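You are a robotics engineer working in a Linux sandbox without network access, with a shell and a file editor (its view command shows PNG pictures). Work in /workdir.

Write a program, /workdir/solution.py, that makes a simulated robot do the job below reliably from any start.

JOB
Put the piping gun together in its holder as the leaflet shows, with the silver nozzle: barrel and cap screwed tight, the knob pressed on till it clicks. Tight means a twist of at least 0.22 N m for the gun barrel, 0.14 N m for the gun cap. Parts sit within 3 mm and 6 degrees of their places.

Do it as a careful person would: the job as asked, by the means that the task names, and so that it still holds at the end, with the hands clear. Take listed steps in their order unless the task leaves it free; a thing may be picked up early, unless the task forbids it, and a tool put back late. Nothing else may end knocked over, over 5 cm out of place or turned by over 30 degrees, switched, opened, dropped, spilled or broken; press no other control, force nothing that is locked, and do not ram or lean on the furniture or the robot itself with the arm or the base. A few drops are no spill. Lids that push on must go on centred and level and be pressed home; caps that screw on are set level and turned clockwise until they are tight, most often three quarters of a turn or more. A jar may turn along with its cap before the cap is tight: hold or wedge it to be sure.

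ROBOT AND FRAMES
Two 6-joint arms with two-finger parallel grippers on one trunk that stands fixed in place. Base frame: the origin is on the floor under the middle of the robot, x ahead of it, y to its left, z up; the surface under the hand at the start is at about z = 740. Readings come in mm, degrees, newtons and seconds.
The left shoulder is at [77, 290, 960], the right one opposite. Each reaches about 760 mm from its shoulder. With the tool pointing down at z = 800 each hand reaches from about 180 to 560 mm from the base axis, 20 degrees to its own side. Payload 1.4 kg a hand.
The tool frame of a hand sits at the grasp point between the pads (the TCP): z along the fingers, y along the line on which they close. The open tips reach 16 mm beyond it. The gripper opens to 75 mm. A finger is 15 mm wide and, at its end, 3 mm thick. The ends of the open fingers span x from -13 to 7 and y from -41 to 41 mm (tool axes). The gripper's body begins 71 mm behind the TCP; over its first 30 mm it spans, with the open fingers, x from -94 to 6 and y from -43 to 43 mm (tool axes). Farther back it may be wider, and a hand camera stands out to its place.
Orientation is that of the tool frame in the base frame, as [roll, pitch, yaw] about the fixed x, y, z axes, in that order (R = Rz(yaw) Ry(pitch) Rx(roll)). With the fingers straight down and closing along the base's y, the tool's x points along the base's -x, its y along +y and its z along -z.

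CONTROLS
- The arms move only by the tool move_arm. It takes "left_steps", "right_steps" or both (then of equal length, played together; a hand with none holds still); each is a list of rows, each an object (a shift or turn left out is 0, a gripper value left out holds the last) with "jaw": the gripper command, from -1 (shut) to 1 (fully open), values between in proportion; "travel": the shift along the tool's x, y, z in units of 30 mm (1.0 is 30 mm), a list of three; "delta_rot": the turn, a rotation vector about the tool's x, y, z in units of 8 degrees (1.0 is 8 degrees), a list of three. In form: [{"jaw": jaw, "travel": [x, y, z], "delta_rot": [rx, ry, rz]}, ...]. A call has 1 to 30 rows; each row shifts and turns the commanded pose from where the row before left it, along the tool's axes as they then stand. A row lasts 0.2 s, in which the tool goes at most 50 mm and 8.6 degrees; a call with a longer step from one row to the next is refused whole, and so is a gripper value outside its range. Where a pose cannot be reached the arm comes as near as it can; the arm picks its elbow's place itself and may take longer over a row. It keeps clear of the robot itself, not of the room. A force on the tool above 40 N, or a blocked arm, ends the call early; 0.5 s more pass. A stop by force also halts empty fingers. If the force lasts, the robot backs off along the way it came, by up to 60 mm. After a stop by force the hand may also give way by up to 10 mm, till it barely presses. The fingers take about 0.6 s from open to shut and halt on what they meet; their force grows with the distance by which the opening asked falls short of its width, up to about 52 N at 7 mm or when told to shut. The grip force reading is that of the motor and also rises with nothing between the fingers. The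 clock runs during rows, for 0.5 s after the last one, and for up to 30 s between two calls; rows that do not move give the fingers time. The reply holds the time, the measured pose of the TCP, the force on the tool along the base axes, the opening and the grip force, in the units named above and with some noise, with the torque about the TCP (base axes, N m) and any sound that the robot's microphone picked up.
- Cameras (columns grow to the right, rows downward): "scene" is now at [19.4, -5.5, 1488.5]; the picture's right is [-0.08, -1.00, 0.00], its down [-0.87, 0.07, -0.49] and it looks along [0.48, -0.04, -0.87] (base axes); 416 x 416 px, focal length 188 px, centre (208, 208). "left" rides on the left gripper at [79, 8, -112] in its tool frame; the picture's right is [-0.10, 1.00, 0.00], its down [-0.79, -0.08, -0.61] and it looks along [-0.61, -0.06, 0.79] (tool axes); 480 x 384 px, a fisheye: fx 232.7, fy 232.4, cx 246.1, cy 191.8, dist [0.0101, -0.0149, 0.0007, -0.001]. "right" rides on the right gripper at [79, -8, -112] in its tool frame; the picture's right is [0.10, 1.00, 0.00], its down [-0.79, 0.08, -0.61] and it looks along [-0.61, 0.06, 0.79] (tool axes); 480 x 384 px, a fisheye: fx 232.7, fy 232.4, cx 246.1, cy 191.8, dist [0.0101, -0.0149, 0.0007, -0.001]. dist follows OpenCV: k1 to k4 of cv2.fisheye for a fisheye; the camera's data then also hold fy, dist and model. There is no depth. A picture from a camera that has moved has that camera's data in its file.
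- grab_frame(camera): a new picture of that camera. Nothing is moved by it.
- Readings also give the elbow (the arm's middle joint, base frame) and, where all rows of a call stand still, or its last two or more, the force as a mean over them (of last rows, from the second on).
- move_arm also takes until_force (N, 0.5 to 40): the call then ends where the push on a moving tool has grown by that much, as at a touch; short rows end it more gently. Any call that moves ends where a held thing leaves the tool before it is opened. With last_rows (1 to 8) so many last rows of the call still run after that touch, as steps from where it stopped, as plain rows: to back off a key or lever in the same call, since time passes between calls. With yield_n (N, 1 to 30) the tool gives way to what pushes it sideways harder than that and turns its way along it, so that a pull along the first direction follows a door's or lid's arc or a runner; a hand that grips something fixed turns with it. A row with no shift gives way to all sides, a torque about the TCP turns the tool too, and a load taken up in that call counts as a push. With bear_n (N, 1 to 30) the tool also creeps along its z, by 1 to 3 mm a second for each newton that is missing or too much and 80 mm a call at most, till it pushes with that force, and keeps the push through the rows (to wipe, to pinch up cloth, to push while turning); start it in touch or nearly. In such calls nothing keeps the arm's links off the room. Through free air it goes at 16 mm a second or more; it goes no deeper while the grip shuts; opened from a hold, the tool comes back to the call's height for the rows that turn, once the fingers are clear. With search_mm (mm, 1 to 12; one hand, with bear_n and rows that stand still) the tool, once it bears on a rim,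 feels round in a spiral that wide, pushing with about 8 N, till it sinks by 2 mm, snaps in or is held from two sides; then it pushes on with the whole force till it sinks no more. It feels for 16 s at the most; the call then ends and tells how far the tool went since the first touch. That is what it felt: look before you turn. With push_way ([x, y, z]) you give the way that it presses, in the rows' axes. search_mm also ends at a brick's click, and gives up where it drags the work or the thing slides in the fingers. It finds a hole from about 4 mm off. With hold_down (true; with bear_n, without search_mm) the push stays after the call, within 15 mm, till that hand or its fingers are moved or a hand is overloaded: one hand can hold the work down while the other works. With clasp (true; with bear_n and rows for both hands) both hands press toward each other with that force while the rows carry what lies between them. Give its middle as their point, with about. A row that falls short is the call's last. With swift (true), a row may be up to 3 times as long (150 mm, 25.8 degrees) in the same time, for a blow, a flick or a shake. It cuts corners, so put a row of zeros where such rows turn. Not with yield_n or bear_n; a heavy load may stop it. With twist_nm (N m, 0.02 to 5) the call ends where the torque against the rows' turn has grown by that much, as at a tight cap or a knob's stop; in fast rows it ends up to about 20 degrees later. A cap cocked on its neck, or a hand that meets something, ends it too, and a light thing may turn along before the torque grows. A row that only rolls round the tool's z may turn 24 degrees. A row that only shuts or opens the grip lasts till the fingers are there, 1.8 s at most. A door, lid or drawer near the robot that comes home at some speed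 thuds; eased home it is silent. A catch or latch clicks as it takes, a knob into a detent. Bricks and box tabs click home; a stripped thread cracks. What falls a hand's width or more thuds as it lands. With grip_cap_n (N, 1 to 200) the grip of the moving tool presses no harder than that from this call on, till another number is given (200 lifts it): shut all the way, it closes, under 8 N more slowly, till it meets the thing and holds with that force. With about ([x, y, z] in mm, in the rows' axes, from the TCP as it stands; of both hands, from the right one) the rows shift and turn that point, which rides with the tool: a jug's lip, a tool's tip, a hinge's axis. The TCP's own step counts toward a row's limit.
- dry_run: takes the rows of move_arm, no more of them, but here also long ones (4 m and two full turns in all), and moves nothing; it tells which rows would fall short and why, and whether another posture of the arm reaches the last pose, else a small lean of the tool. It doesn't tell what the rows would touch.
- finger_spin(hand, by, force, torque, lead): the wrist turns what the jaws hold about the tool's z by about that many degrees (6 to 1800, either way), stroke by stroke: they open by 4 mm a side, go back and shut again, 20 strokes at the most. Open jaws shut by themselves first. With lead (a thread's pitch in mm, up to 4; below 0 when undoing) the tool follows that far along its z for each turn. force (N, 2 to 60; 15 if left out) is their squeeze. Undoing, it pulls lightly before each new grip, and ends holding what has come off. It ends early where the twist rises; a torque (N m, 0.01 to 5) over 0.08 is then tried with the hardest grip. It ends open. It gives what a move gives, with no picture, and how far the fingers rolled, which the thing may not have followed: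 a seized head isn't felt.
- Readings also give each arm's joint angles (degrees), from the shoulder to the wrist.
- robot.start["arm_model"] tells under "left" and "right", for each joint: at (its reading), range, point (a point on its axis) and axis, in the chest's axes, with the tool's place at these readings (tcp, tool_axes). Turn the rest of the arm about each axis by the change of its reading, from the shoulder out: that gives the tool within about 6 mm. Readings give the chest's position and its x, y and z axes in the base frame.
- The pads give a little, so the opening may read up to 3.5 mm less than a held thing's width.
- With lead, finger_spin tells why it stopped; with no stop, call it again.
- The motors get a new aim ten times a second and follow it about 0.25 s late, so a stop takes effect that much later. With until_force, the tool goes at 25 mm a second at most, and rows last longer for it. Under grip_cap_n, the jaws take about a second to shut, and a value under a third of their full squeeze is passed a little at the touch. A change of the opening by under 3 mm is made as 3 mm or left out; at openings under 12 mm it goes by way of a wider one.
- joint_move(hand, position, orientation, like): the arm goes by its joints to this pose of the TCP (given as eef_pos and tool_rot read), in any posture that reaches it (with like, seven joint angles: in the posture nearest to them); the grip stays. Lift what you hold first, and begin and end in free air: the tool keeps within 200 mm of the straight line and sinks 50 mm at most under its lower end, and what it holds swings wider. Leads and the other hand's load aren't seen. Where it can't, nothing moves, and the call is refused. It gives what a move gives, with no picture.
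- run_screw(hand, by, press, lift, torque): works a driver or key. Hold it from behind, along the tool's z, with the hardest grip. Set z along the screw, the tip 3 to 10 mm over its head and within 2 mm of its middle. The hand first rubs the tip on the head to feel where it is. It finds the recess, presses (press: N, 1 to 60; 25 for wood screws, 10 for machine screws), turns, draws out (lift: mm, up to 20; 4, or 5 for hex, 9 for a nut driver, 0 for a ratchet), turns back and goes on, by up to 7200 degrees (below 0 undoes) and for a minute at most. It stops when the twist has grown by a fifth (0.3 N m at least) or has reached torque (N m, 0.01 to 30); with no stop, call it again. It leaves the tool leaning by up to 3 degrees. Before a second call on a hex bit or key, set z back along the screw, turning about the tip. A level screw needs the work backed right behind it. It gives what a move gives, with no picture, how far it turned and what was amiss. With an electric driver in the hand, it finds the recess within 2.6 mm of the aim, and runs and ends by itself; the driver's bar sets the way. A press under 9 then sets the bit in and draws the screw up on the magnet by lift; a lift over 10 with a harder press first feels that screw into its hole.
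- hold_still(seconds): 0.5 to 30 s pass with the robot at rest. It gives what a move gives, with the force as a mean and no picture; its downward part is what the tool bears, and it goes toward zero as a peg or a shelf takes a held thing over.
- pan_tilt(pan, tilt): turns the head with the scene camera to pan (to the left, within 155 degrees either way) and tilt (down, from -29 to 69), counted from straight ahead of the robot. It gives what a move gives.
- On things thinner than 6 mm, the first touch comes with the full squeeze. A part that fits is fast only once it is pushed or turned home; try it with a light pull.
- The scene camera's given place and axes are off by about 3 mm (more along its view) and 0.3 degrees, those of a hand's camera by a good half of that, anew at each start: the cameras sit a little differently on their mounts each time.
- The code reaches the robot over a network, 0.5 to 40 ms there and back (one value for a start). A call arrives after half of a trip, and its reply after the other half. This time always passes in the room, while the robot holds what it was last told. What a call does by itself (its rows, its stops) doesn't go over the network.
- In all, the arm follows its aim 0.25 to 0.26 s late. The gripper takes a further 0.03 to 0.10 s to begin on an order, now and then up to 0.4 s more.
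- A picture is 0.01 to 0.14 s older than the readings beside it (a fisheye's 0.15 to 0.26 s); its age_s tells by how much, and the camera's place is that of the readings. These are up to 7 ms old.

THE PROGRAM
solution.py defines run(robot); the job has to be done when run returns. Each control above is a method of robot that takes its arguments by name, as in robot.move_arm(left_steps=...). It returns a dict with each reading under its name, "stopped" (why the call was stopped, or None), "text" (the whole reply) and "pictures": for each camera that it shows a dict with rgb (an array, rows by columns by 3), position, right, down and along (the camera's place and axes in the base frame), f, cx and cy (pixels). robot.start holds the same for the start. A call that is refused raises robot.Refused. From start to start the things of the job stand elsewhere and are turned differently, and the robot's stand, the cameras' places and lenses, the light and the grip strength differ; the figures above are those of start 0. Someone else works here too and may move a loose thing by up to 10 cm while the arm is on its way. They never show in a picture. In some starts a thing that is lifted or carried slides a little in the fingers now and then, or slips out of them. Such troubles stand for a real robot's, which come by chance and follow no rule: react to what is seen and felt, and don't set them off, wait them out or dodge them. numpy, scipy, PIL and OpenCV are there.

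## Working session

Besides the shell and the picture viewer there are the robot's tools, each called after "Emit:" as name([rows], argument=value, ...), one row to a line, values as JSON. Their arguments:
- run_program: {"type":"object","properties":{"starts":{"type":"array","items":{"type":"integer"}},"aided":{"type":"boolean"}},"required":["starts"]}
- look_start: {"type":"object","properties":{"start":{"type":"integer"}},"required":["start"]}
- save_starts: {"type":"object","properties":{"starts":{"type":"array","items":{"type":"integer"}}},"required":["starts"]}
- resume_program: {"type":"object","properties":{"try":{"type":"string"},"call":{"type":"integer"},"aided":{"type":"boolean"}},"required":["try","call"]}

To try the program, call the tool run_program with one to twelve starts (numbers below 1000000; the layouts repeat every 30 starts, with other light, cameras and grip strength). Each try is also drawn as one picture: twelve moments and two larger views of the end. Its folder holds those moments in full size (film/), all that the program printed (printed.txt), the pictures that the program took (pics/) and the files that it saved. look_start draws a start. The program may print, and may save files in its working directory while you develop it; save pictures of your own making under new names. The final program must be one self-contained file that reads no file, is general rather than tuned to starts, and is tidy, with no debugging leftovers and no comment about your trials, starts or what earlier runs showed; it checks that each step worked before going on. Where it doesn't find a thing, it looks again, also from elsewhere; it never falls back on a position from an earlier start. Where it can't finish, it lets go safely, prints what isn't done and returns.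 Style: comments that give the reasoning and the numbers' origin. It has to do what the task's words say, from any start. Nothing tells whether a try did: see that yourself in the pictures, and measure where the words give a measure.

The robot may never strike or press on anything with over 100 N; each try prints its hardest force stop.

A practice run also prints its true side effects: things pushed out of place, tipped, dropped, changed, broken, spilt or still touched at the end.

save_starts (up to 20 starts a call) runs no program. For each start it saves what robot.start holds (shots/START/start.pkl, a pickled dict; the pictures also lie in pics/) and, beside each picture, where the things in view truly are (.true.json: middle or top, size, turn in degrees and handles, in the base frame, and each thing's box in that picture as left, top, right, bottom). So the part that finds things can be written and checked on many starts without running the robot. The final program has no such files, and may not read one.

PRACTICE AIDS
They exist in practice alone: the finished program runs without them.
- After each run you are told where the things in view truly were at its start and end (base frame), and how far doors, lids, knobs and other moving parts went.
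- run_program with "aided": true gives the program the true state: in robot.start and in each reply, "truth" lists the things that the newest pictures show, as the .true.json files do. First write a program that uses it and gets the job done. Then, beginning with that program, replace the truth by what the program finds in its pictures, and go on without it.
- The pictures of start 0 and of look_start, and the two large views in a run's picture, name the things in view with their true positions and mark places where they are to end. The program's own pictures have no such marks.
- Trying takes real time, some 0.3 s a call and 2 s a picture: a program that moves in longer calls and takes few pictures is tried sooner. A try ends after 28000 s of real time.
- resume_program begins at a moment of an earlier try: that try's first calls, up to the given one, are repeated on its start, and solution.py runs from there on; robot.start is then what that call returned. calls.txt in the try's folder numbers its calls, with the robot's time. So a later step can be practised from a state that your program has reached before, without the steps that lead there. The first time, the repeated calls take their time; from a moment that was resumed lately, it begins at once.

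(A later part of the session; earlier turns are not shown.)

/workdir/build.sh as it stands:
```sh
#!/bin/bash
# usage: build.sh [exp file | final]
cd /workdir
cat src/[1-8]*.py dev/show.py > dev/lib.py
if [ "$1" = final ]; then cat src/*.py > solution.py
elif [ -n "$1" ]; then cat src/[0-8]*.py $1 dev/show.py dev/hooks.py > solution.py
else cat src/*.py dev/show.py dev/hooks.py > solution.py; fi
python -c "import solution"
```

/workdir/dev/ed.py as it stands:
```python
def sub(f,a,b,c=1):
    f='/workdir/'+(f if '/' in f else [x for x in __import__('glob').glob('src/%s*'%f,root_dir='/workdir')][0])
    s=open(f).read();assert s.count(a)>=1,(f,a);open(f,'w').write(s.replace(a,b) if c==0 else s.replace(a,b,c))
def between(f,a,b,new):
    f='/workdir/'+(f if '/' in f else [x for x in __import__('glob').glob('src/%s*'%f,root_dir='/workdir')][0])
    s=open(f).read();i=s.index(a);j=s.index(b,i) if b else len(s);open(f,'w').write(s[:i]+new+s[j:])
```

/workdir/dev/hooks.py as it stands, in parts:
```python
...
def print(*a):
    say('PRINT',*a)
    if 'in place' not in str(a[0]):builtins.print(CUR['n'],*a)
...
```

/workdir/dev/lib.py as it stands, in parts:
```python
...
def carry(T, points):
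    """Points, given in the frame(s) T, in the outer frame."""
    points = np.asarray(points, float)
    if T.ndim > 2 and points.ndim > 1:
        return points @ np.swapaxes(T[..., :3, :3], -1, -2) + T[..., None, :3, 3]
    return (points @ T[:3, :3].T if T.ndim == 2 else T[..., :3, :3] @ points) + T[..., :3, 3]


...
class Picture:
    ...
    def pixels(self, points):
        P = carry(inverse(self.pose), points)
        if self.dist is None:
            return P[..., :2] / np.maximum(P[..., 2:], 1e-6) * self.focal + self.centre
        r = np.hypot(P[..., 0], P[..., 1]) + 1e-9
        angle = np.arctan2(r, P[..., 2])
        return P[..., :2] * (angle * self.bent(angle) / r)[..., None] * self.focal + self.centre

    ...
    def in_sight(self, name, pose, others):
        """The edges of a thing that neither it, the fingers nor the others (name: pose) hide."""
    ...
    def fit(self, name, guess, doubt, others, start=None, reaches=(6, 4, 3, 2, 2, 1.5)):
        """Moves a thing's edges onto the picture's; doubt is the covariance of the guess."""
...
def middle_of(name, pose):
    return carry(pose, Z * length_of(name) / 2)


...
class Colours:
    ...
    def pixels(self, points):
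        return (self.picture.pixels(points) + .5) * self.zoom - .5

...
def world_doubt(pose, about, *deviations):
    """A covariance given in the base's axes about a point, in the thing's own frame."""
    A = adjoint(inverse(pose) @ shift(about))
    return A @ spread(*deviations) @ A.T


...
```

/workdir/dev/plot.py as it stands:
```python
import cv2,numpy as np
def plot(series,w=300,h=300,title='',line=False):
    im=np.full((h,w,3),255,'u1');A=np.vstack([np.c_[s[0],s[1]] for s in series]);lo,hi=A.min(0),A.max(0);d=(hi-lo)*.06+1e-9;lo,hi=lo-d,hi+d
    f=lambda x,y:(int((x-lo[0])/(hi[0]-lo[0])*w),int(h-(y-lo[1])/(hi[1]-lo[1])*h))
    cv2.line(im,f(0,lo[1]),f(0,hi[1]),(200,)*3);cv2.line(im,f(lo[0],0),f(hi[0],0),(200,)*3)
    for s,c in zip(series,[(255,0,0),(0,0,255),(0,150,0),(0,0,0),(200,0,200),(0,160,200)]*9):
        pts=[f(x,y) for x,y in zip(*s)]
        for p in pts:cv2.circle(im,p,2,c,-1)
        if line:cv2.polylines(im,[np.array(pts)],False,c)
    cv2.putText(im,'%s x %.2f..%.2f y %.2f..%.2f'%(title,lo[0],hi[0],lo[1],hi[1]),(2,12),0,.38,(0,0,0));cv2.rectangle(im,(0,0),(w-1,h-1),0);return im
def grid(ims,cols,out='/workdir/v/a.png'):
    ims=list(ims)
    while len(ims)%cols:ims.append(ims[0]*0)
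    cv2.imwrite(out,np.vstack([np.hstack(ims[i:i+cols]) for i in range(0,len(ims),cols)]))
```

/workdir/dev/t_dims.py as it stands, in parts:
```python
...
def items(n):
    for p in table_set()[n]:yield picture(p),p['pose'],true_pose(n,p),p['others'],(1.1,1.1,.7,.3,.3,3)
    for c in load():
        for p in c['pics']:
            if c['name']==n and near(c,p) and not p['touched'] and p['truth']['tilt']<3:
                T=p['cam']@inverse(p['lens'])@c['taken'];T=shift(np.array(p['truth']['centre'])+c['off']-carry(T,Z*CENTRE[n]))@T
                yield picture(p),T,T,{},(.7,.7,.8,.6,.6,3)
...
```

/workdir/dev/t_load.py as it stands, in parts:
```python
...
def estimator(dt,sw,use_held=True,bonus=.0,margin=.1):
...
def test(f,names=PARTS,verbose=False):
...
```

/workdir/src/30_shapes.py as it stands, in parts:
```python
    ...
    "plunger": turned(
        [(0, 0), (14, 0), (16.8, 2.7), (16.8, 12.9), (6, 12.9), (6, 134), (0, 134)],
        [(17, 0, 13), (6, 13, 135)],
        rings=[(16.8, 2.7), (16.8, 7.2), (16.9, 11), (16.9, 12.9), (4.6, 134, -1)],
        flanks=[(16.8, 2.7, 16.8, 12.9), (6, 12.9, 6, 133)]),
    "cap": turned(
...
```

```bash
cd /workdir && cat dev/t_dims.py dev/inhand.py; ls /tmp/*.pkl; ls runs | tail -20; df -h /workdir /tmp
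```

```text
from inhand import *
np.set_printoptions(precision=2,suppress=True)
def table_set():
    try:return pickle.load(open('/tmp/tab.pkl','rb'))
    except Exception:pass
    R={}
    for d in sorted(glob.glob('/workdir/runs/02[578]_*')):
        D=pickle.load(open(d+'/log.pkl','rb'))
        if 'holder' not in D['bench']['places']:continue
        H=D['bench']['places']['holder'];off=H[:3,3]-[round((H[0,3]-385)/50)*50+385,round(H[1,3]/50)*50,740]
        last=None;seen={}
        for e in D['log']:
            if e['kind']=='move':last=e
            if e['kind']=='fit' and e['name']!='holder' and e['others'] and not last['holds'] and e['score']>seen.get(e['n'],{'score':.3})['score']:seen[e['n']]=e
        for e in seen.values():
            n=e['name'];P=D['pics'][e['n']];t=things(P['truth']).get(TRUE[n])
            if not t or abs(t['tilt']-angle_between(e['pose'][:3,2],Z))>5 or norm(middle_of(n,e['pose'])-off-t['centre'])>7 or not as_laid_out(n,e['pose']) or t['centre'][2]>(810 if n=='plunger' else 765):continue
            data={k:v for k,v in P.items() if k not in('truth','rgb')};data['png']=cv2.imencode('.png',P['rgb'])[1]
            R.setdefault(n,[]).append(dict(data=data,cam=e['cam'],usable=e['usable'],truth=t,off=off,pose=e['pose'],others=e['others'],run=d[-11:],n=e['n']))
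    pickle.dump(R,open('/tmp/tab.pkl','wb'));return R
def true_pose(n,p):
    a=p['pose'][:3,2];R=swing(a,unit(a*[1,1,0]) if n=='barrel' else Z)[:3,:3]@p['pose'][:3,:3]
    T=frame(R);c=np.array(p['truth']['centre'],float)+p['off'];T=shift(c-carry(T,Z*CENTRE[n]))@T
    T[2,3]=TABLE+20.1*(n=='barrel');return T
def items(n):
    for p in table_set()[n]:yield picture(p),p['pose'],true_pose(n,p),p['others'],(1.1,1.1,.7,.3,.3,3)
    for c in load():
        for p in c['pics']:
            if c['name']==n and near(c,p) and not p['touched'] and p['truth']['tilt']<3:
                T=p['cam']@inverse(p['lens'])@c['taken'];T=shift(np.array(p['truth']['centre'])+c['off']-carry(T,Z*CENTRE[n]))@T
                yield picture(p),T,T,{},(.7,.7,.8,.6,.6,3)
if __name__=='__main__':
  for n in sys.argv[1:]:
    keys={};rows=[]
    for P,start,true,others,sd in items(n):
        doubt=world_doubt(true,middle_of(n,true),*sd)
        f=P.fit(n,true,doubt*4,others,start,reaches=(3,2,2,1.5))
        if f.score<.35:continue
        X_,D_,st=P.in_sight(n,f.pose,others);uv,al,no=P.traced(f.pose,X_,D_);o,w=P.nearest_edges(uv,al,no,st,1.5);w=w/(1+(o/.6)**2)**2*P.straight(uv,no)
        J=((P.pixels(carry(f.pose@np.array([motion(x) for x in np.eye(6)*.02]),X_))-uv)*no).sum(-1).T/.02
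        out=unit(X_*[1,1,0]);Jr=((P.pixels(carry(f.pose,X_+.02*out))-uv)*no).sum(-1)/.02;Jz=((P.pixels(carry(f.pose,X_+.02*Z))-uv)*no).sum(-1)/.02
        K=np.zeros((len(X_),40))
        for i,(x,d) in enumerate(zip(X_,D_)):
            r=round(float(np.hypot(*x[:2])),1);key=('flank',r if abs(d[2])>.99 else 0) if abs(d[2])>.5 else ('ring',r,round(float(x[2]),1))
            k=keys.setdefault(key,len(keys));K[i,2*k]=Jr[i];K[i,2*k+1]=Jz[i]*(key[0]=='ring')
        rows.append((J,K,o,w,np.linalg.inv(doubt),amounts(inverse(true)@f.pose)))
    H=np.eye(40)/1.**2;b=np.zeros(40);cnt=np.zeros(40)
    for J,K,o,w,pr,x0 in rows:
        w=w*1.;A=J.T*w@J+pr;B=J.T*w@K;g=J.T@(w*o)-pr@x0;Ai=np.linalg.inv(A)
        H+=K.T*w@K-B.T@Ai@B;b+=K.T@(w*o)-B.T@Ai@g;cnt+=(K!=0).T@w
    th=np.linalg.solve(H,b);sd=np.sqrt(np.diag(np.linalg.inv(H)));print(n,len(rows))
    for key,k in sorted(keys.items()):print('  ',key,'dr %.2f (%.2f) dz %.2f (%.2f)'%(th[2*k],sd[2*k],th[2*k+1],sd[2*k+1]),'weight a picture %.1f'%(cnt[2*k]/len(rows)))
# dataset of in-hand pictures
import sys,pickle,glob,zlib;sys.path.insert(0,'/workdir')
import solution as S
from solution import *
from builtins import print
S.say=lambda *a:None
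def things(t):
    t=t['things'] if isinstance(t,dict) and 'things' in t else t
    return {x['name']:x for x in t or ()}
def build():
    out=[]
    for d in sorted(glob.glob('/workdir/runs/02[5-9]_*')+glob.glob('/workdir/runs/03*')):
        try:D=pickle.load(open(d+'/log.pkl','rb'))
        except Exception:continue
        if 'holder' not in D['bench']['places']:continue
        H=D['bench']['places']['holder'];off=H[:3,3]-[round((H[0,3]-385)/50)*50+385,round(H[1,3]/50)*50,740]
        cur=None;last=None;seen=set()
        for e in D['log']:
            if e['kind']=='move':
                if e['holds'] and (last is None or not last['holds']):
                    cur=dict(run=d.split('/')[-1].replace('_start','.'),name=e['holds'],taken=e['held'],arm=e['arm'],pics=[],off=off,holder=H);out.append(cur);touched=False
                if e['holds'] and e['F'][2]>2.5 and norm((e['tool']@e['held']-H)[:2,3])<15:touched=True
                last=e
            elif e['kind']=='fit' and last and last['holds']==e['name'] and e['n'] not in seen and cur:
                seen.add(e['n']);P=D['pics'][e['n']];t=things(P['truth']).get(TRUE[e['name']])
                m=D['models'][last['arm']=='right'];lens=m['mount']@motion(m['state'][18:])
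                data={k:v for k,v in P.items() if k not in('truth','rgb')};data['png']=cv2.imencode('.png',P['rgb'])[1]
                places=[x for x in D['log'] if x['kind']=='fit' and x['n']<=e['n'] and x['others']][-1]['others']
                cur['pics'].append(dict(n=e['n'],data=data,cam=e['cam'],usable=e['usable'],lens=lens,truth=t,touched=touched,w=last['w'],places={k:v for k,v in places.items() if k!=e['name']},
                    pose=[x for x in D['log'] if x['kind']=='fit' and x['n']==e['n'] and x['name']==e['name']][-1]['pose']))
    pickle.dump(out,open('/tmp/inhand.pkl','wb'));return out
def load():
    try:return pickle.load(open('/tmp/inhand.pkl','rb'))
    except Exception:return build()
def picture(p):
    P=Picture(dict(p['data'],rgb=cv2.imdecode(p['data']['png'],1)));P.pose=p['cam'];P.usable=np.frombuffer(zlib.decompress(p['usable']),'u1').reshape(P.usable.shape).copy();return P
CENTRE=dict(collar=11.9,nozzle=16.6,barrel=45,plunger=67.3,cap=9,sleeve=11,knob=11.5)
def near(c,p):return p['truth'] and norm(np.array(p['truth']['centre'][:2])+c['off'][:2]-c['holder'][:2,3])<25
def error(c,p,pose):
    e=carry(pose,Z*CENTRE[c['name']])-c['off']-p['truth']['centre'];a=unit((p['cam'][:3,3]-pose[:3,3])*[1,1,0])
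    return np.array([-e@a,e@np.cross(Z,a),e[2],angle_between(pose[:3,2],Z)-p['truth']['tilt']])
if __name__=='__main__':
    D=build();np.set_printoptions(precision=1,suppress=True)
    for name in PARTS:
        A=[];B=[];I=[]
        for c in D:
            for p in c['pics']:
                if c['name']==name and near(c,p) and not p['touched']:
                    A.append(error(c,p,p['cam']@inverse(p['lens'])@c['taken']));B.append(error(c,p,p['pose']));I.append((c['run'],p['n']))
        A,B=np.array(A),np.array(B);print(name,len(A))
        for k,X_ in(('taken',A),('fit',B)):print('  ',k,'mean',X_.mean(0),'sd',X_.std(0),'p95',np.percentile(abs(X_),95,0),'max',abs(X_).max(0))
        print('   worst taken',[(I[k],A[k]) for k in np.argsort(-abs(A[:,3]))[:3]])
/tmp/inhand.pkl
/tmp/jobs.pkl
/tmp/tab.pkl
027_start60
027_start61
027_start62
027_start63
027_start64
027_start65
027_start66
027_start67
028_start72
028_start74
028_start75
028_start76
028_start77
028_start78
028_start79
028_start80
028_start81
028_start83
028_start84
028_start85
Filesystem      Size  Used Avail Use% Mounted on
/dev/vda        252G  5.4G   76G   7% /
/dev/vda        252G  5.4G   76G   7% /
```

```bash
cd /workdir && PYTHONPATH=dev python - <<'E'
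from ed import *
sub('30','[(0, 0), (14, 0), (16.8, 2.7), (16.8, 12.9), (6, 12.9), (6, 134), (0, 134)],\n        [(17, 0, 13), (6, 13, 135)],\n        rings=[(16.8, 2.7), (16.8, 7.2), (16.9, 11), (16.9, 12.9), (4.6, 134, -1)],\n        flanks=[(16.8, 2.7, 16.8, 12.9), (6, 12.9, 6, 133)])',
'[(0, 0), (13, 0), (16.8, 3.8), (16.9, 13.4), (6, 13.4), (6, 134), (0, 134)],\n        [(17, 0, 14), (6, 14, 135)],\n        rings=[(16.8, 3.8), (16.7, 8), (16.9, 12.4), (16.9, 13.4), (4.6, 133.8, -1)],\n        flanks=[(16.8, 3.8, 16.9, 13.4), (6, 13.4, 6, 133)])')
E
./build.sh; cd dev; python t_dims.py plunger collar; python t_load.py "estimator(2.5,lambda n:1.5)"
```

```text
plunger 130
   ('flank', 6.0) dr -0.02 (0.01) dz 0.00 (1.00) weight a picture 65.2
   ('flank', 16.8) dr -0.31 (0.06) dz 0.00 (1.00) weight a picture 2.5
   ('flank', 16.9) dr -0.14 (0.04) dz 0.00 (1.00) weight a picture 4.3
   ('ring', 4.6, 133.8) dr 0.17 (0.11) dz -0.21 (0.12) weight a picture 4.0
   ('ring', 16.7, 8.0) dr -0.29 (0.04) dz -0.01 (0.17) weight a picture 18.7
   ('ring', 16.8, 3.8) dr -0.04 (0.05) dz 0.63 (0.18) weight a picture 17.8
   ('ring', 16.9, 12.4) dr -0.02 (0.02) dz 1.01 (0.14) weight a picture 34.2
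   ('ring', 16.9, 13.4) dr -0.05 (0.02) dz 0.28 (0.14) weight a picture 41.1
collar   mean [-0.7 -0.   0.3  0.1] sd [0.5 0.3 0.6 0.6] max [1.8 0.9 3.8 3.9] touched max  wide []
    low [(0.41, '027.61', 64), (0.48, '028.74', 65), (0.5, '028.78', 63), (0.51, '025.14', 48), (0.55, '025.3', 49)] worst [(('025.13', 49), array([-1.3,  0.2,  3.8, -3.9])), (('028.81', 71), array([-1.8,  0. ,  0. ,  0.3])), (('028.85', 74), array([-1.5,  0.2,  0.8, -0.4]))]
nozzle   mean [-0.8  0.2  0.3  0.1] sd [0.7 0.3 0.6 0.7] max [2.  0.9 2.2 3.4] touched max  wide []
    low [(0.32, '028.84', 193), (0.47, '027.61', 169), (0.47, '028.84', 127), (0.52, '028.84', 130), (0.54, '027.60', 173)] worst [(('025.10', 92), array([-2. ,  0.7,  1.4,  0.4])), (('025.6', 103), array([-0.3, -0.2,  2.2,  0.4])), (('025.5', 100), array([-1.4,  0.4,  1.6,  0.1]))]
barrel   mean [-0.2  0.  -1.   0.5] sd [0.7 0.5 1.1 0.6] max [1.7 1.3 3.9 1.6] touched max [1.5 0.9 4.  1.5] wide []
    low [(0.11, '028.79', 157), (0.4, '027.63', 239), (0.42, '028.74', 191), (0.42, '028.74', 194), (0.43, '028.83', 171)] worst [(('028.85', 191), array([ 1.6,  1.2, -3.9, -0.9])), (('028.77', 173), array([ 0.6,  0. , -3.8,  0.2])), (('028.85', 188), array([ 1. ,  0.5, -3.6,  1.3]))]
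plunger  mean [ 1.   0.2 -0.2 -0.2] sd [0.9 0.5 1.2 0.6] max [2.7 1.3 3.5 2.1] touched max [1.6 1.2 1.4 4.1] wide [('027.63', 451, 0.66)]
    low [(0.44, '027.61', 445), (0.45, '027.61', 448), (0.48, '027.60', 449), (0.5, '027.60', 452), (0.52, '027.62', 438)] worst [(('027.62', 479), array([ 1.6, -0.3,  3.5,  0.5])), (('028.85', 492), array([ 0.8,  0. , -3.4, -2.1])), (('028.78', 344), array([ 2.3,  0.6, -2.4,  0.1]))]
cap      mean [ 0.3  0.2 -0.6  0. ] sd [0.6 0.3 0.5 0.4] max [1.8 0.8 1.4 0.9] touched max [0.5 0.8 0.6 0.5] wide []
    low [(0.57, '027.61', 558), (0.62, '025.5', 354), (0.62, '028.84', 481), (0.64, '028.74', 444), (0.67, '025.9', 360)] worst [(('025.5', 357), array([ 1.8,  0.4,  0.6, -0.9])), (('028.85', 640), array([ 0.5,  0.4, -1.4,  0.2])), (('028.74', 451), array([ 1.2, -0.2, -1. , -0.7]))]
sleeve   mean [-0.1  0.1 -1.  -0.1] sd [0.6 0.4 0.8 0.7] max [2.  1.2 2.1 2.2] touched max [0.5 0.7 1.5 0.6] wide []
    low [(0.49, '025.4', 541), (0.51, '025.3', 502), (0.52, '027.61', 762), (0.53, '027.60', 735), (0.54, '028.74', 625)] worst [(('025.3', 612), array([-1.1,  0.7, -2.1, -1.9])), (('027.60', 740), array([ 2. , -0.1, -0.6, -0.1])), (('025.3', 614), array([-0.8,  0. , -1.9, -2.2]))]
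knob     mean [-0.5  0.2 -0.3 -0.1] sd [0.8 0.5 0.5 0.6] max [2.8 1.3 1.2 1.6] touched max  wide []
    low [(0.41, '028.74', 673), (0.46, '027.63', 832), (0.48, '028.74', 670), (0.48, '028.80', 611), (0.49, '025.6', 566)] worst [(('027.61', 935), array([-2.8,  0.5, -0.7,  1.6])), (('027.61', 932), array([-2.4,  1.1, -0.9,  0.2])), (('028.80', 618), array([-2.3,  1.3,  0.1, -0.5]))]Traceback (most recent call last):
  File "/workdir/dev/t_dims.py", line 45, in <module>
    k=keys.setdefault(key,len(keys));K[i,2*k]=Jr[i];K[i,2*k+1]=Jz[i]*(key[0]=='ring')
                                     ~^^^^^^^
IndexError: index 40 is out of bounds for axis 1 with size 40
```

```bash
cd /workdir && cat dev/fits.py | head -40; cd dev; python - <<'E'
from t_dims import *
out=[]
k=0
its=list(items('plunger'))
print(len(its))
for P,start,true,others,sd in its[::11][:12]:
    uv=P.pixels(carry(true,Z*7));c=np.round(uv).astype(int);r=45
    Zm=5
    M=np.array([[Zm,0,-(c[0]-r)*Zm],[0,Zm,-(c[1]-r)*Zm]],float)
    im=cv2.warpAffine(P.rgb,M,(2*r*Zm,2*r*Zm),flags=cv2.INTER_CUBIC)
    im=np.clip((im-np.percentile(im,2))*255/(np.percentile(im,99.5)-np.percentile(im,2)),0,255).astype('u1')
    f=P.fit('plunger',true,4*world_doubt(true,middle_of('plunger',true),*sd),others,start,reaches=(3,2,2,1.5))
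    X_,D_,st=P.in_sight('plunger',f.pose,others)
    for p in P.pixels(carry(f.pose,X_))[::3]:
        q=M@np.r_[p,1];cv2.circle(im,tuple(np.round(q).astype(int)),1,(255,0,0),-1)
    out.append(im)
im=np.vstack([np.hstack(out[i:i+4]) for i in range(0,12,4)])
cv2.imwrite('/workdir/v/a.png',im[...,::-1])
E
```

```text
# fits.py RUN:lo[-hi][,..] ... [-name]: best fit of each name in each picture
import sys,glob,pickle,zlib;sys.path.insert(0,'/workdir/dev')
from lib import *
from plot import grid as G
ims=[];skip=[a[1:] for a in sys.argv[1:] if a[0]=='-'];raw='+raw' in sys.argv;box=([int(a[4:]) for a in sys.argv if a[:4]=='+box']+[200])[0]
for a in sys.argv[1:]:
  if a[0] in'-+':continue
  r,ns=a.split(':');d='/workdir/runs/'+r.replace('.','_start');D=pickle.load(open(d+'/log.pkl','rb'));B={}
  R=[(int(x.split('-')[0]),int(x.split('-')[-1])) for x in ns.split(',')]
  for f in D['log']:
    if f['kind']=='fit' and any(lo<=f['n']<=hi for lo,hi in R) and f['name'] not in skip and f['score']>B.get((f['n'],f['name']),{'score':-1})['score']:B[f['n'],f['name']]=f
  for f in B.values():
    p=Picture(D['pics'][f['n']]);p.pose=f['cam'];p.usable=np.frombuffer(zlib.decompress(f['usable']),'u1').reshape(p.usable.shape)
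    im=draw(p,[(f['name'],f['pose'])],f['others'],300/box,box,dots=not raw);cv2.putText(im,'%s %d %s %.2f'%(r,f['n'],f['name'],f['score']),(4,16),0,.5,(0,255,255),1);ims.append(cv2.resize(im,(300,300)))
print(len(ims));G(ims[:20],min(5,len(ims)))
130
```

View /workdir/v/a.png

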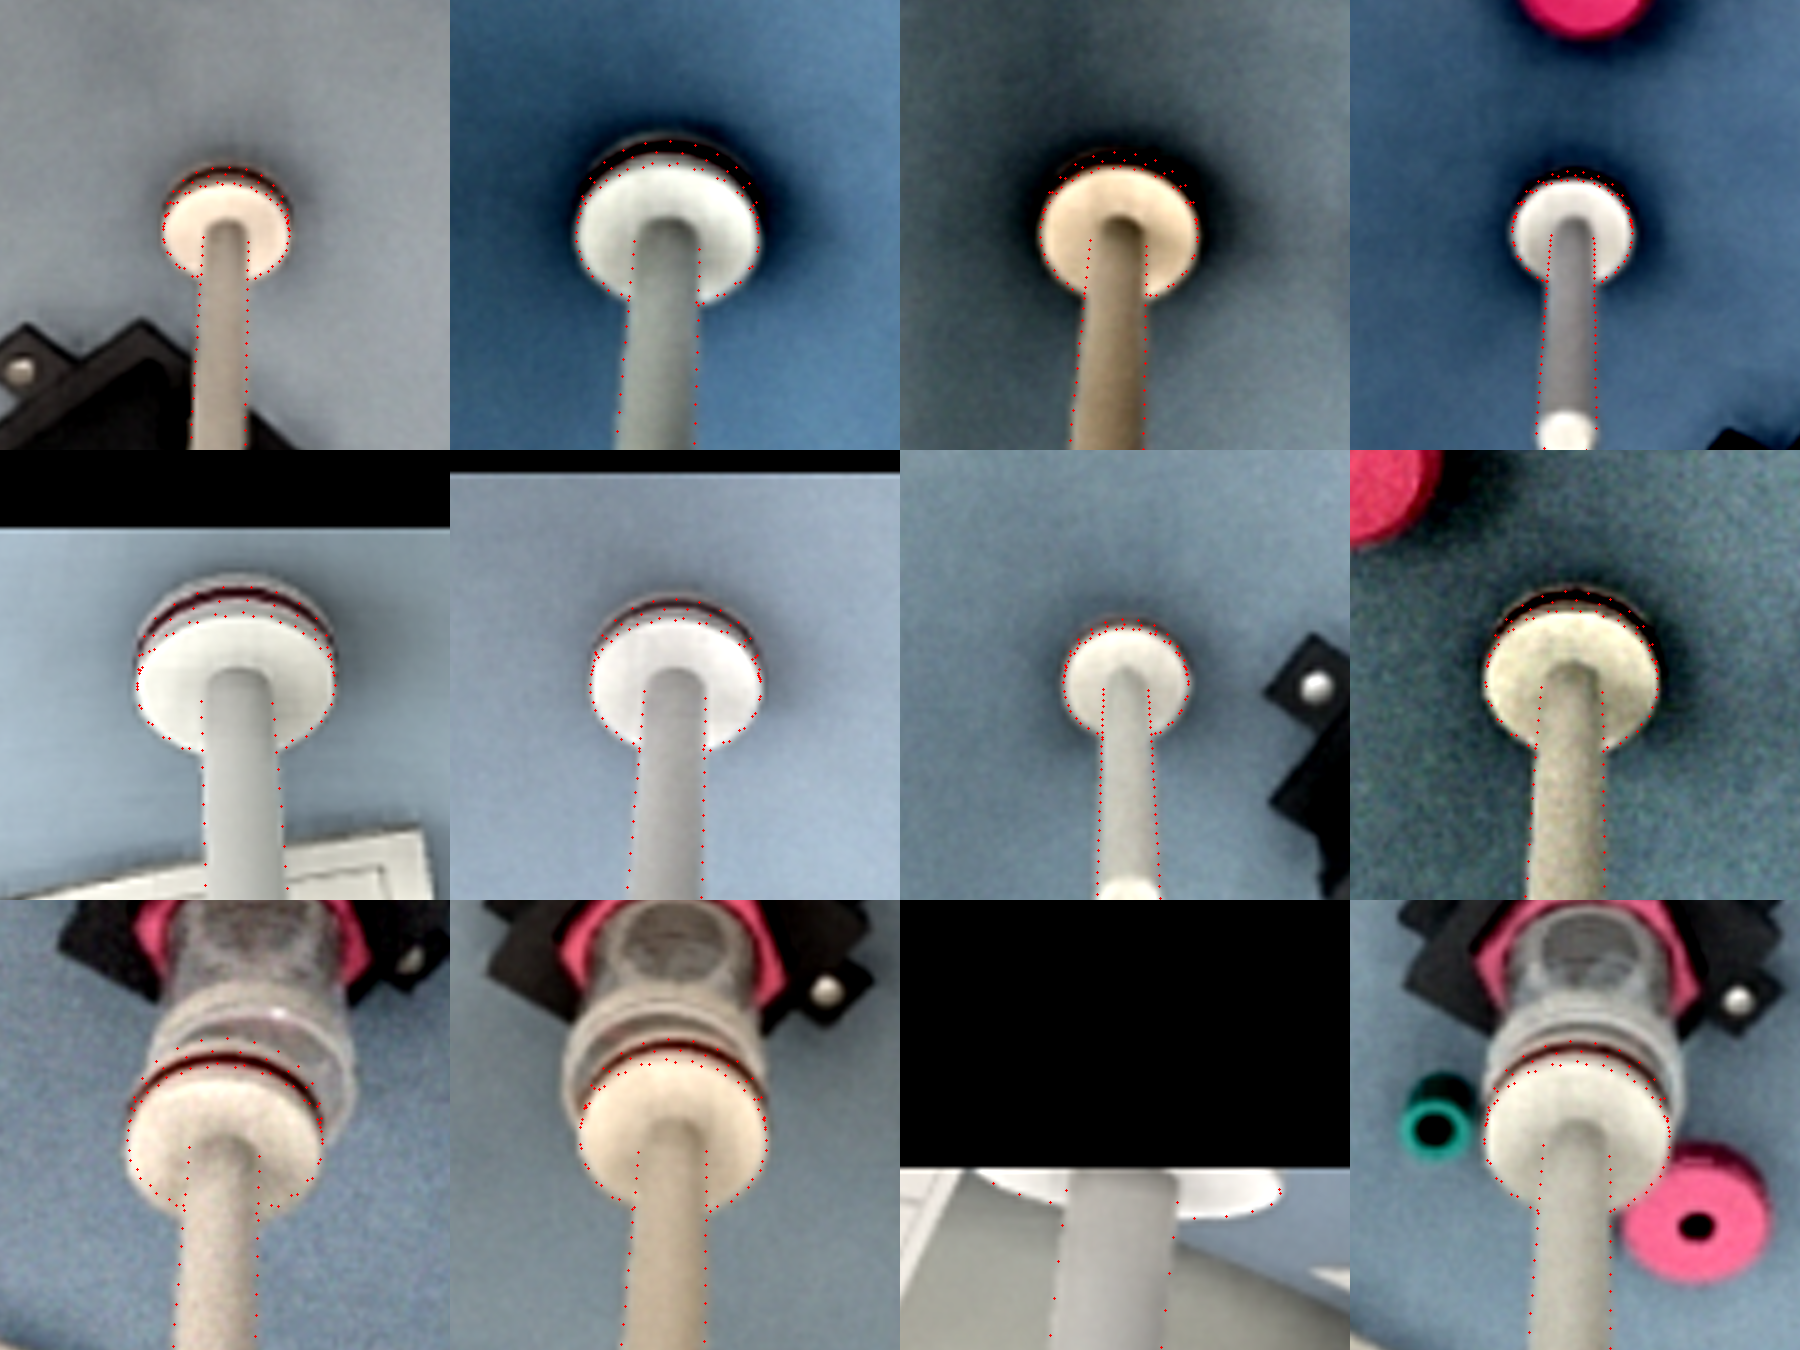

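```bash
cd /workdir && PYTHONPATH=dev python - <<'E'
from ed import *
sub('30','[(0, 0), (13, 0), (16.8, 3.8), (16.9, 13.4), (6, 13.4), (6, 134), (0, 134)],\n        [(17, 0, 14), (6, 14, 135)],\n        rings=[(16.8, 3.8), (16.7, 8), (16.9, 12.4), (16.9, 13.4), (4.6, 133.8, -1)],\n        flanks=[(16.8, 3.8, 16.9, 13.4), (6, 13.4, 6, 133)])',
'[(0, 0), (15, 0), (16.8, 2), (16.8, 13.8), (6, 13.8), (6, 134), (0, 134)],\n        [(17, 0, 14), (6, 14, 135)],\n        rings=[(16.8, 13.8), (4.7, 133.7, -1)], stripes=[(16.8, 6.5)],\n        flanks=[(16.7, 2, 16.7, 13.8), (6, 13.8, 6, 133)])')
E
./build.sh; cd dev; python t_dims.py plunger; python - <<'E'
import t_load
from t_load import *
t_load.R=(6,4,3,2,2,1.5)
test(estimator(2.5,lambda n:1.5),['plunger'],True)
E
```

```text
plunger 130
   ('flank', 6.0) dr -0.01 (0.01) dz 0.00 (1.00) weight a picture 65.0
   ('flank', 16.7) dr -0.09 (0.03) dz 0.00 (1.00) weight a picture 7.2
   ('ring', 4.7, 133.7) dr 0.15 (0.10) dz -0.09 (0.12) weight a picture 4.0
   ('ring', 16.8, 6.5) dr 0.29 (0.06) dz 0.61 (0.19) weight a picture 20.2
   ('ring', 16.8, 13.8) dr 0.03 (0.02) dz -0.04 (0.14) weight a picture 43.9
plunger  mean [ 0.7  0.2 -0.3 -0.1] sd [0.8 0.5 1.1 0.5] max [2.2 1.3 3.5 1.4] touched max [2.  1.2 1.2 3.9] wide [('027.63', 451, 0.49)]
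    low [(0.46, '027.61', 445), (0.47, '027.61', 448), (0.47, '028.72', 428), (0.48, '027.60', 449), (0.49, '027.63', 451)] worst [(('027.62', 479), array([ 1.5, -0.3,  3.5,  0.4])), (('027.62', 482), array([ 0.9, -0.5,  3.2, -0.7])), (('028.78', 341), array([ 1.9, -0.1, -2.4,  0.3]))]
```

```bash
cd /workdir && cat > /tmp/tp.py <<'E'
import sys;sys.path.insert(0,'/workdir/dev')
import t_load
from t_load import *
t_load.R=(6,4,3,2,2,1.5)
test(estimator(2.5,lambda n:1.5),sys.argv[1:],True)
E
PYTHONPATH=dev python - <<'E'
from ed import *
sub('30','rings=[(16.8, 13.8), (4.7, 133.7, -1)], stripes=[(16.8, 6.5)],','rings=[(15, 0), (16.8, 13.8), (4.8, 133.7, -1)], stripes=[(17.1, 7.2)],')
E
./build.sh; cd dev; python t_dims.py plunger; python /tmp/tp.py plunger
```

```text
plunger 130
   ('flank', 6.0) dr -0.01 (0.01) dz 0.00 (1.00) weight a picture 64.9
   ('flank', 16.7) dr -0.09 (0.03) dz 0.00 (1.00) weight a picture 7.2
   ('ring', 4.8, 133.7) dr 0.13 (0.10) dz -0.14 (0.11) weight a picture 4.3
   ('ring', 15.0, 0.0) dr -0.74 (0.43) dz -0.17 (0.72) weight a picture 0.8
   ('ring', 16.8, 13.8) dr 0.03 (0.02) dz -0.02 (0.14) weight a picture 43.7
   ('ring', 17.1, 7.2) dr 0.12 (0.05) dz 0.21 (0.18) weight a picture 21.3
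plunger  mean [ 0.7  0.2 -0.5 -0.2] sd [0.8 0.5 1.4 0.6] max [2.1 1.3 3.5 2. ] touched max [2.1 1.2 2.9 4. ] wide [('027.62', 438, 0.47), ('027.63', 451, 0.48)]
    low [(0.45, '028.72', 428), (0.47, '027.61', 445), (0.47, '027.62', 438), (0.47, '028.72', 425), (0.48, '025.3', 293)] worst [(('027.62', 479), array([ 1.5, -0.3,  3.5,  0.4])), (('028.85', 492), array([ 0.5,  0. , -3.5, -2. ])), (('028.75', 332), array([ 0.9,  0.2, -3.2, -1.2]))]
```

```bash
cd /workdir && cat pr.sh ev.sh; grep -n -i "trouble" runs/028_start79/printed.txt; ./ev.sh 028_start79 "Trouble" 12 | cut -c1-220 | head -60; python dev/fits.py 028.79:150-160 028.84:193 027.62:438 027.63:451 -holder +box260
```

```text
#!/bin/bash
# pr.sh RUNPREFIX [from] [to]: compact print
d=$(ls -d /workdir/runs/$1* | head -1)
awk -v a=${2:-0} -v b=${3:-99999} '/^\[[0-9]+ /{n=substr($1,2)+0} n>=a&&n<=b' $(ls $d/dbg.txt $d/printed.txt 2>/dev/null | head -1) | sed 's/  */ /g; s/\[ /[/g; s/ \]/]/g' | cut -c1-${W:-170}
#!/bin/bash
# ev.sh RUNPREFIX pattern before: context of events
for d in /workdir/runs/$1*; do grep -B${3:-3} "$2" $d/dbg.txt | grep -v '< add\|PRINT\|SNAP' | sed 's/  */ /g; s/\[ /[/g; s/ \]/]/g; s/ d \[[^]]*\]//' | cut -c1-${W:-150} | sed "s/^/${d##*start} /"; done
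1:157 Trouble: the barrel is not in the fingers as it should be.
2:158 Trouble: stopped in row 1 (right hand): the held thing left the tool; the commanded pose is now the measured one.
3:635 Trouble: the knob is no longer there.
79 [139 207] > survey
79 [143 215] > inspect barrel
79 [146 222] around 1.00 overlap 0.97
79 [146 222] recognise barrel [550.3 -167.7 760.5] tilt 91 head 129 truth [550.0, -161.0, 760.0] yaw 129.0 tilt 90
79 [146 222] < inspect True
79 [146 222] > pick barrel
79 [149 232] fit barrel 0.53 mid [549.9 -166.8 760.2] tilt 90.5 [550.0, -161.0, 760.0] yaw 129.0 tilt 90
79 [152 235] fit barrel 0.57 mid [550.3 -166.5 759.7] tilt 90.6 [550.0, -161.0, 760.0] yaw 129.0 tilt 90
79 [157 241] fit barrel 0.18 mid [547.9 -166.9 801.] tilt 93.7 [547.0, -166.0, 760.0] yaw -145.0 tilt 90
79 [157 241] fit barrel 0.18 mid [547.6 -167.6 793.2] tilt 93.4 [547.0, -166.0, 760.0] yaw -145.0 tilt 90
79 [157 241] < pick TROUBLE the barrel is not in the fingers as it should be
79 [157 241] > recover barrel
79 [158 242] !! move_arm stopped in row 1 (right hand): the held thing left the tool; the commanded pose is now the measured one {'stopped in row 1 (righ
79 [158 242] < recover TROUBLE stopped in row 1 (right hand): the held thing left the tool; the commanded pose is now the measured one
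79 --
79 [626 848] > add knob
79 [626 848] > find knob
79 [626 848] > survey
79 [629 855] > inspect knob
79 [632 860] around 1.00 overlap 0.97
79 [632 860] recognise knob [279.1 -119. 752.] tilt 0 head 141 truth [279.0, -114.0, 752.0] yaw 17.0 tilt 0
79 [632 860] < inspect True
79 [632 860] > pick knob
79 [635 867] fit knob 0.00 mid [286. -112.4 752.1] tilt 0.2 [285.0, -20.0, 752.0] yaw 9.0 tilt 0
79 [635 867] < pick TROUBLE the knob is no longer there
5
```

View /workdir/v/a.png

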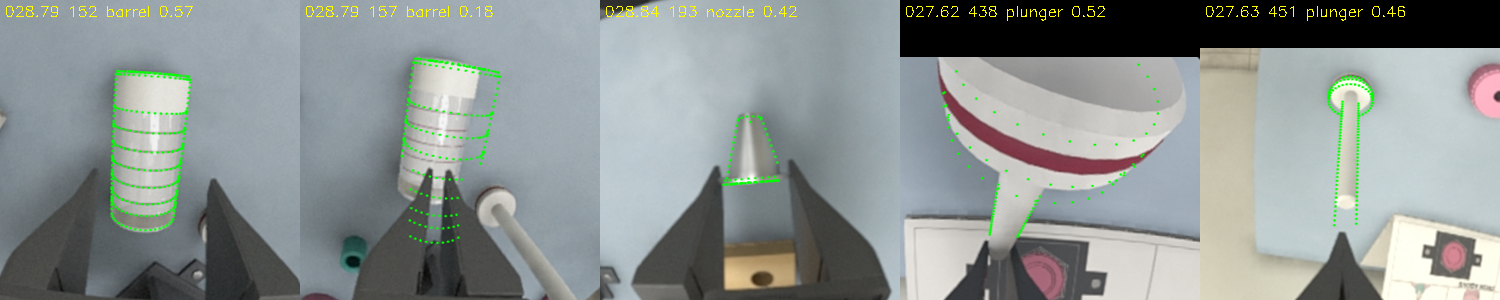

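```bash
cd /workdir && W=200 ./pr.sh 028_start79 152 172; grep -h "not in the fingers" runs/02[5-8]*/printed.txt | wc -l;  grep "not in the fingers" runs/02[5-8]*/printed.txt
```

```text
[152 235] fit barrel 0.57 d [-0.61 0.28 -0.03 0.15 -0.1 -0.] mid [550.3 -166.5 759.7] tilt 90.6 [550.0, -161.0, 760.0] yaw 129.0 tilt 90
[157 241] fit barrel 0.18 d [0.57 -3.27 0.92 -2.91 -1.87 0.01] mid [547.9 -166.9 801.] tilt 93.7 [547.0, -166.0, 760.0] yaw -145.0 tilt 90
[157 241] fit barrel 0.18 d [0.03 -3.42 0.38 -4.27 -1.1 0.03] mid [547.6 -167.6 793.2] tilt 93.4 [547.0, -166.0, 760.0] yaw -145.0 tilt 90
[157 241] < pick TROUBLE the barrel is not in the fingers as it should be
[157 241] < add TROUBLE the barrel is not in the fingers as it should be
[157 241] PRINT Trouble: the barrel is not in the fingers as it should be.
[157 241] > recover barrel
[158 242] !! move_arm stopped in row 1 (right hand): the held thing left the tool; the commanded pose is now the measured one {'stopped in row 1 (right hand)': 'the held thing left the tool; the comma
[158 242] < recover TROUBLE stopped in row 1 (right hand): the held thing left the tool; the commanded pose is now the measured one
[158 242] PRINT Trouble: stopped in row 1 (right hand): the held thing left the tool; the commanded pose is now the measured one.
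[158 242] > recover barrel
[162 248] > add barrel
[162 248] SNAP 
[162 248] > find barrel
[162 248] > survey
[167 258] > inspect barrel
[170 266] around 0.97 overlap 0.98
[170 266] recognise barrel [546.8 -172.4 760.2] tilt 90 head 125 truth [547.0, -166.0, 760.0] yaw -145.0 tilt 90
[170 266] < inspect True
[170 266] > pick barrel
1
runs/028_start79/printed.txt:157 Trouble: the barrel is not in the fingers as it should be.
```

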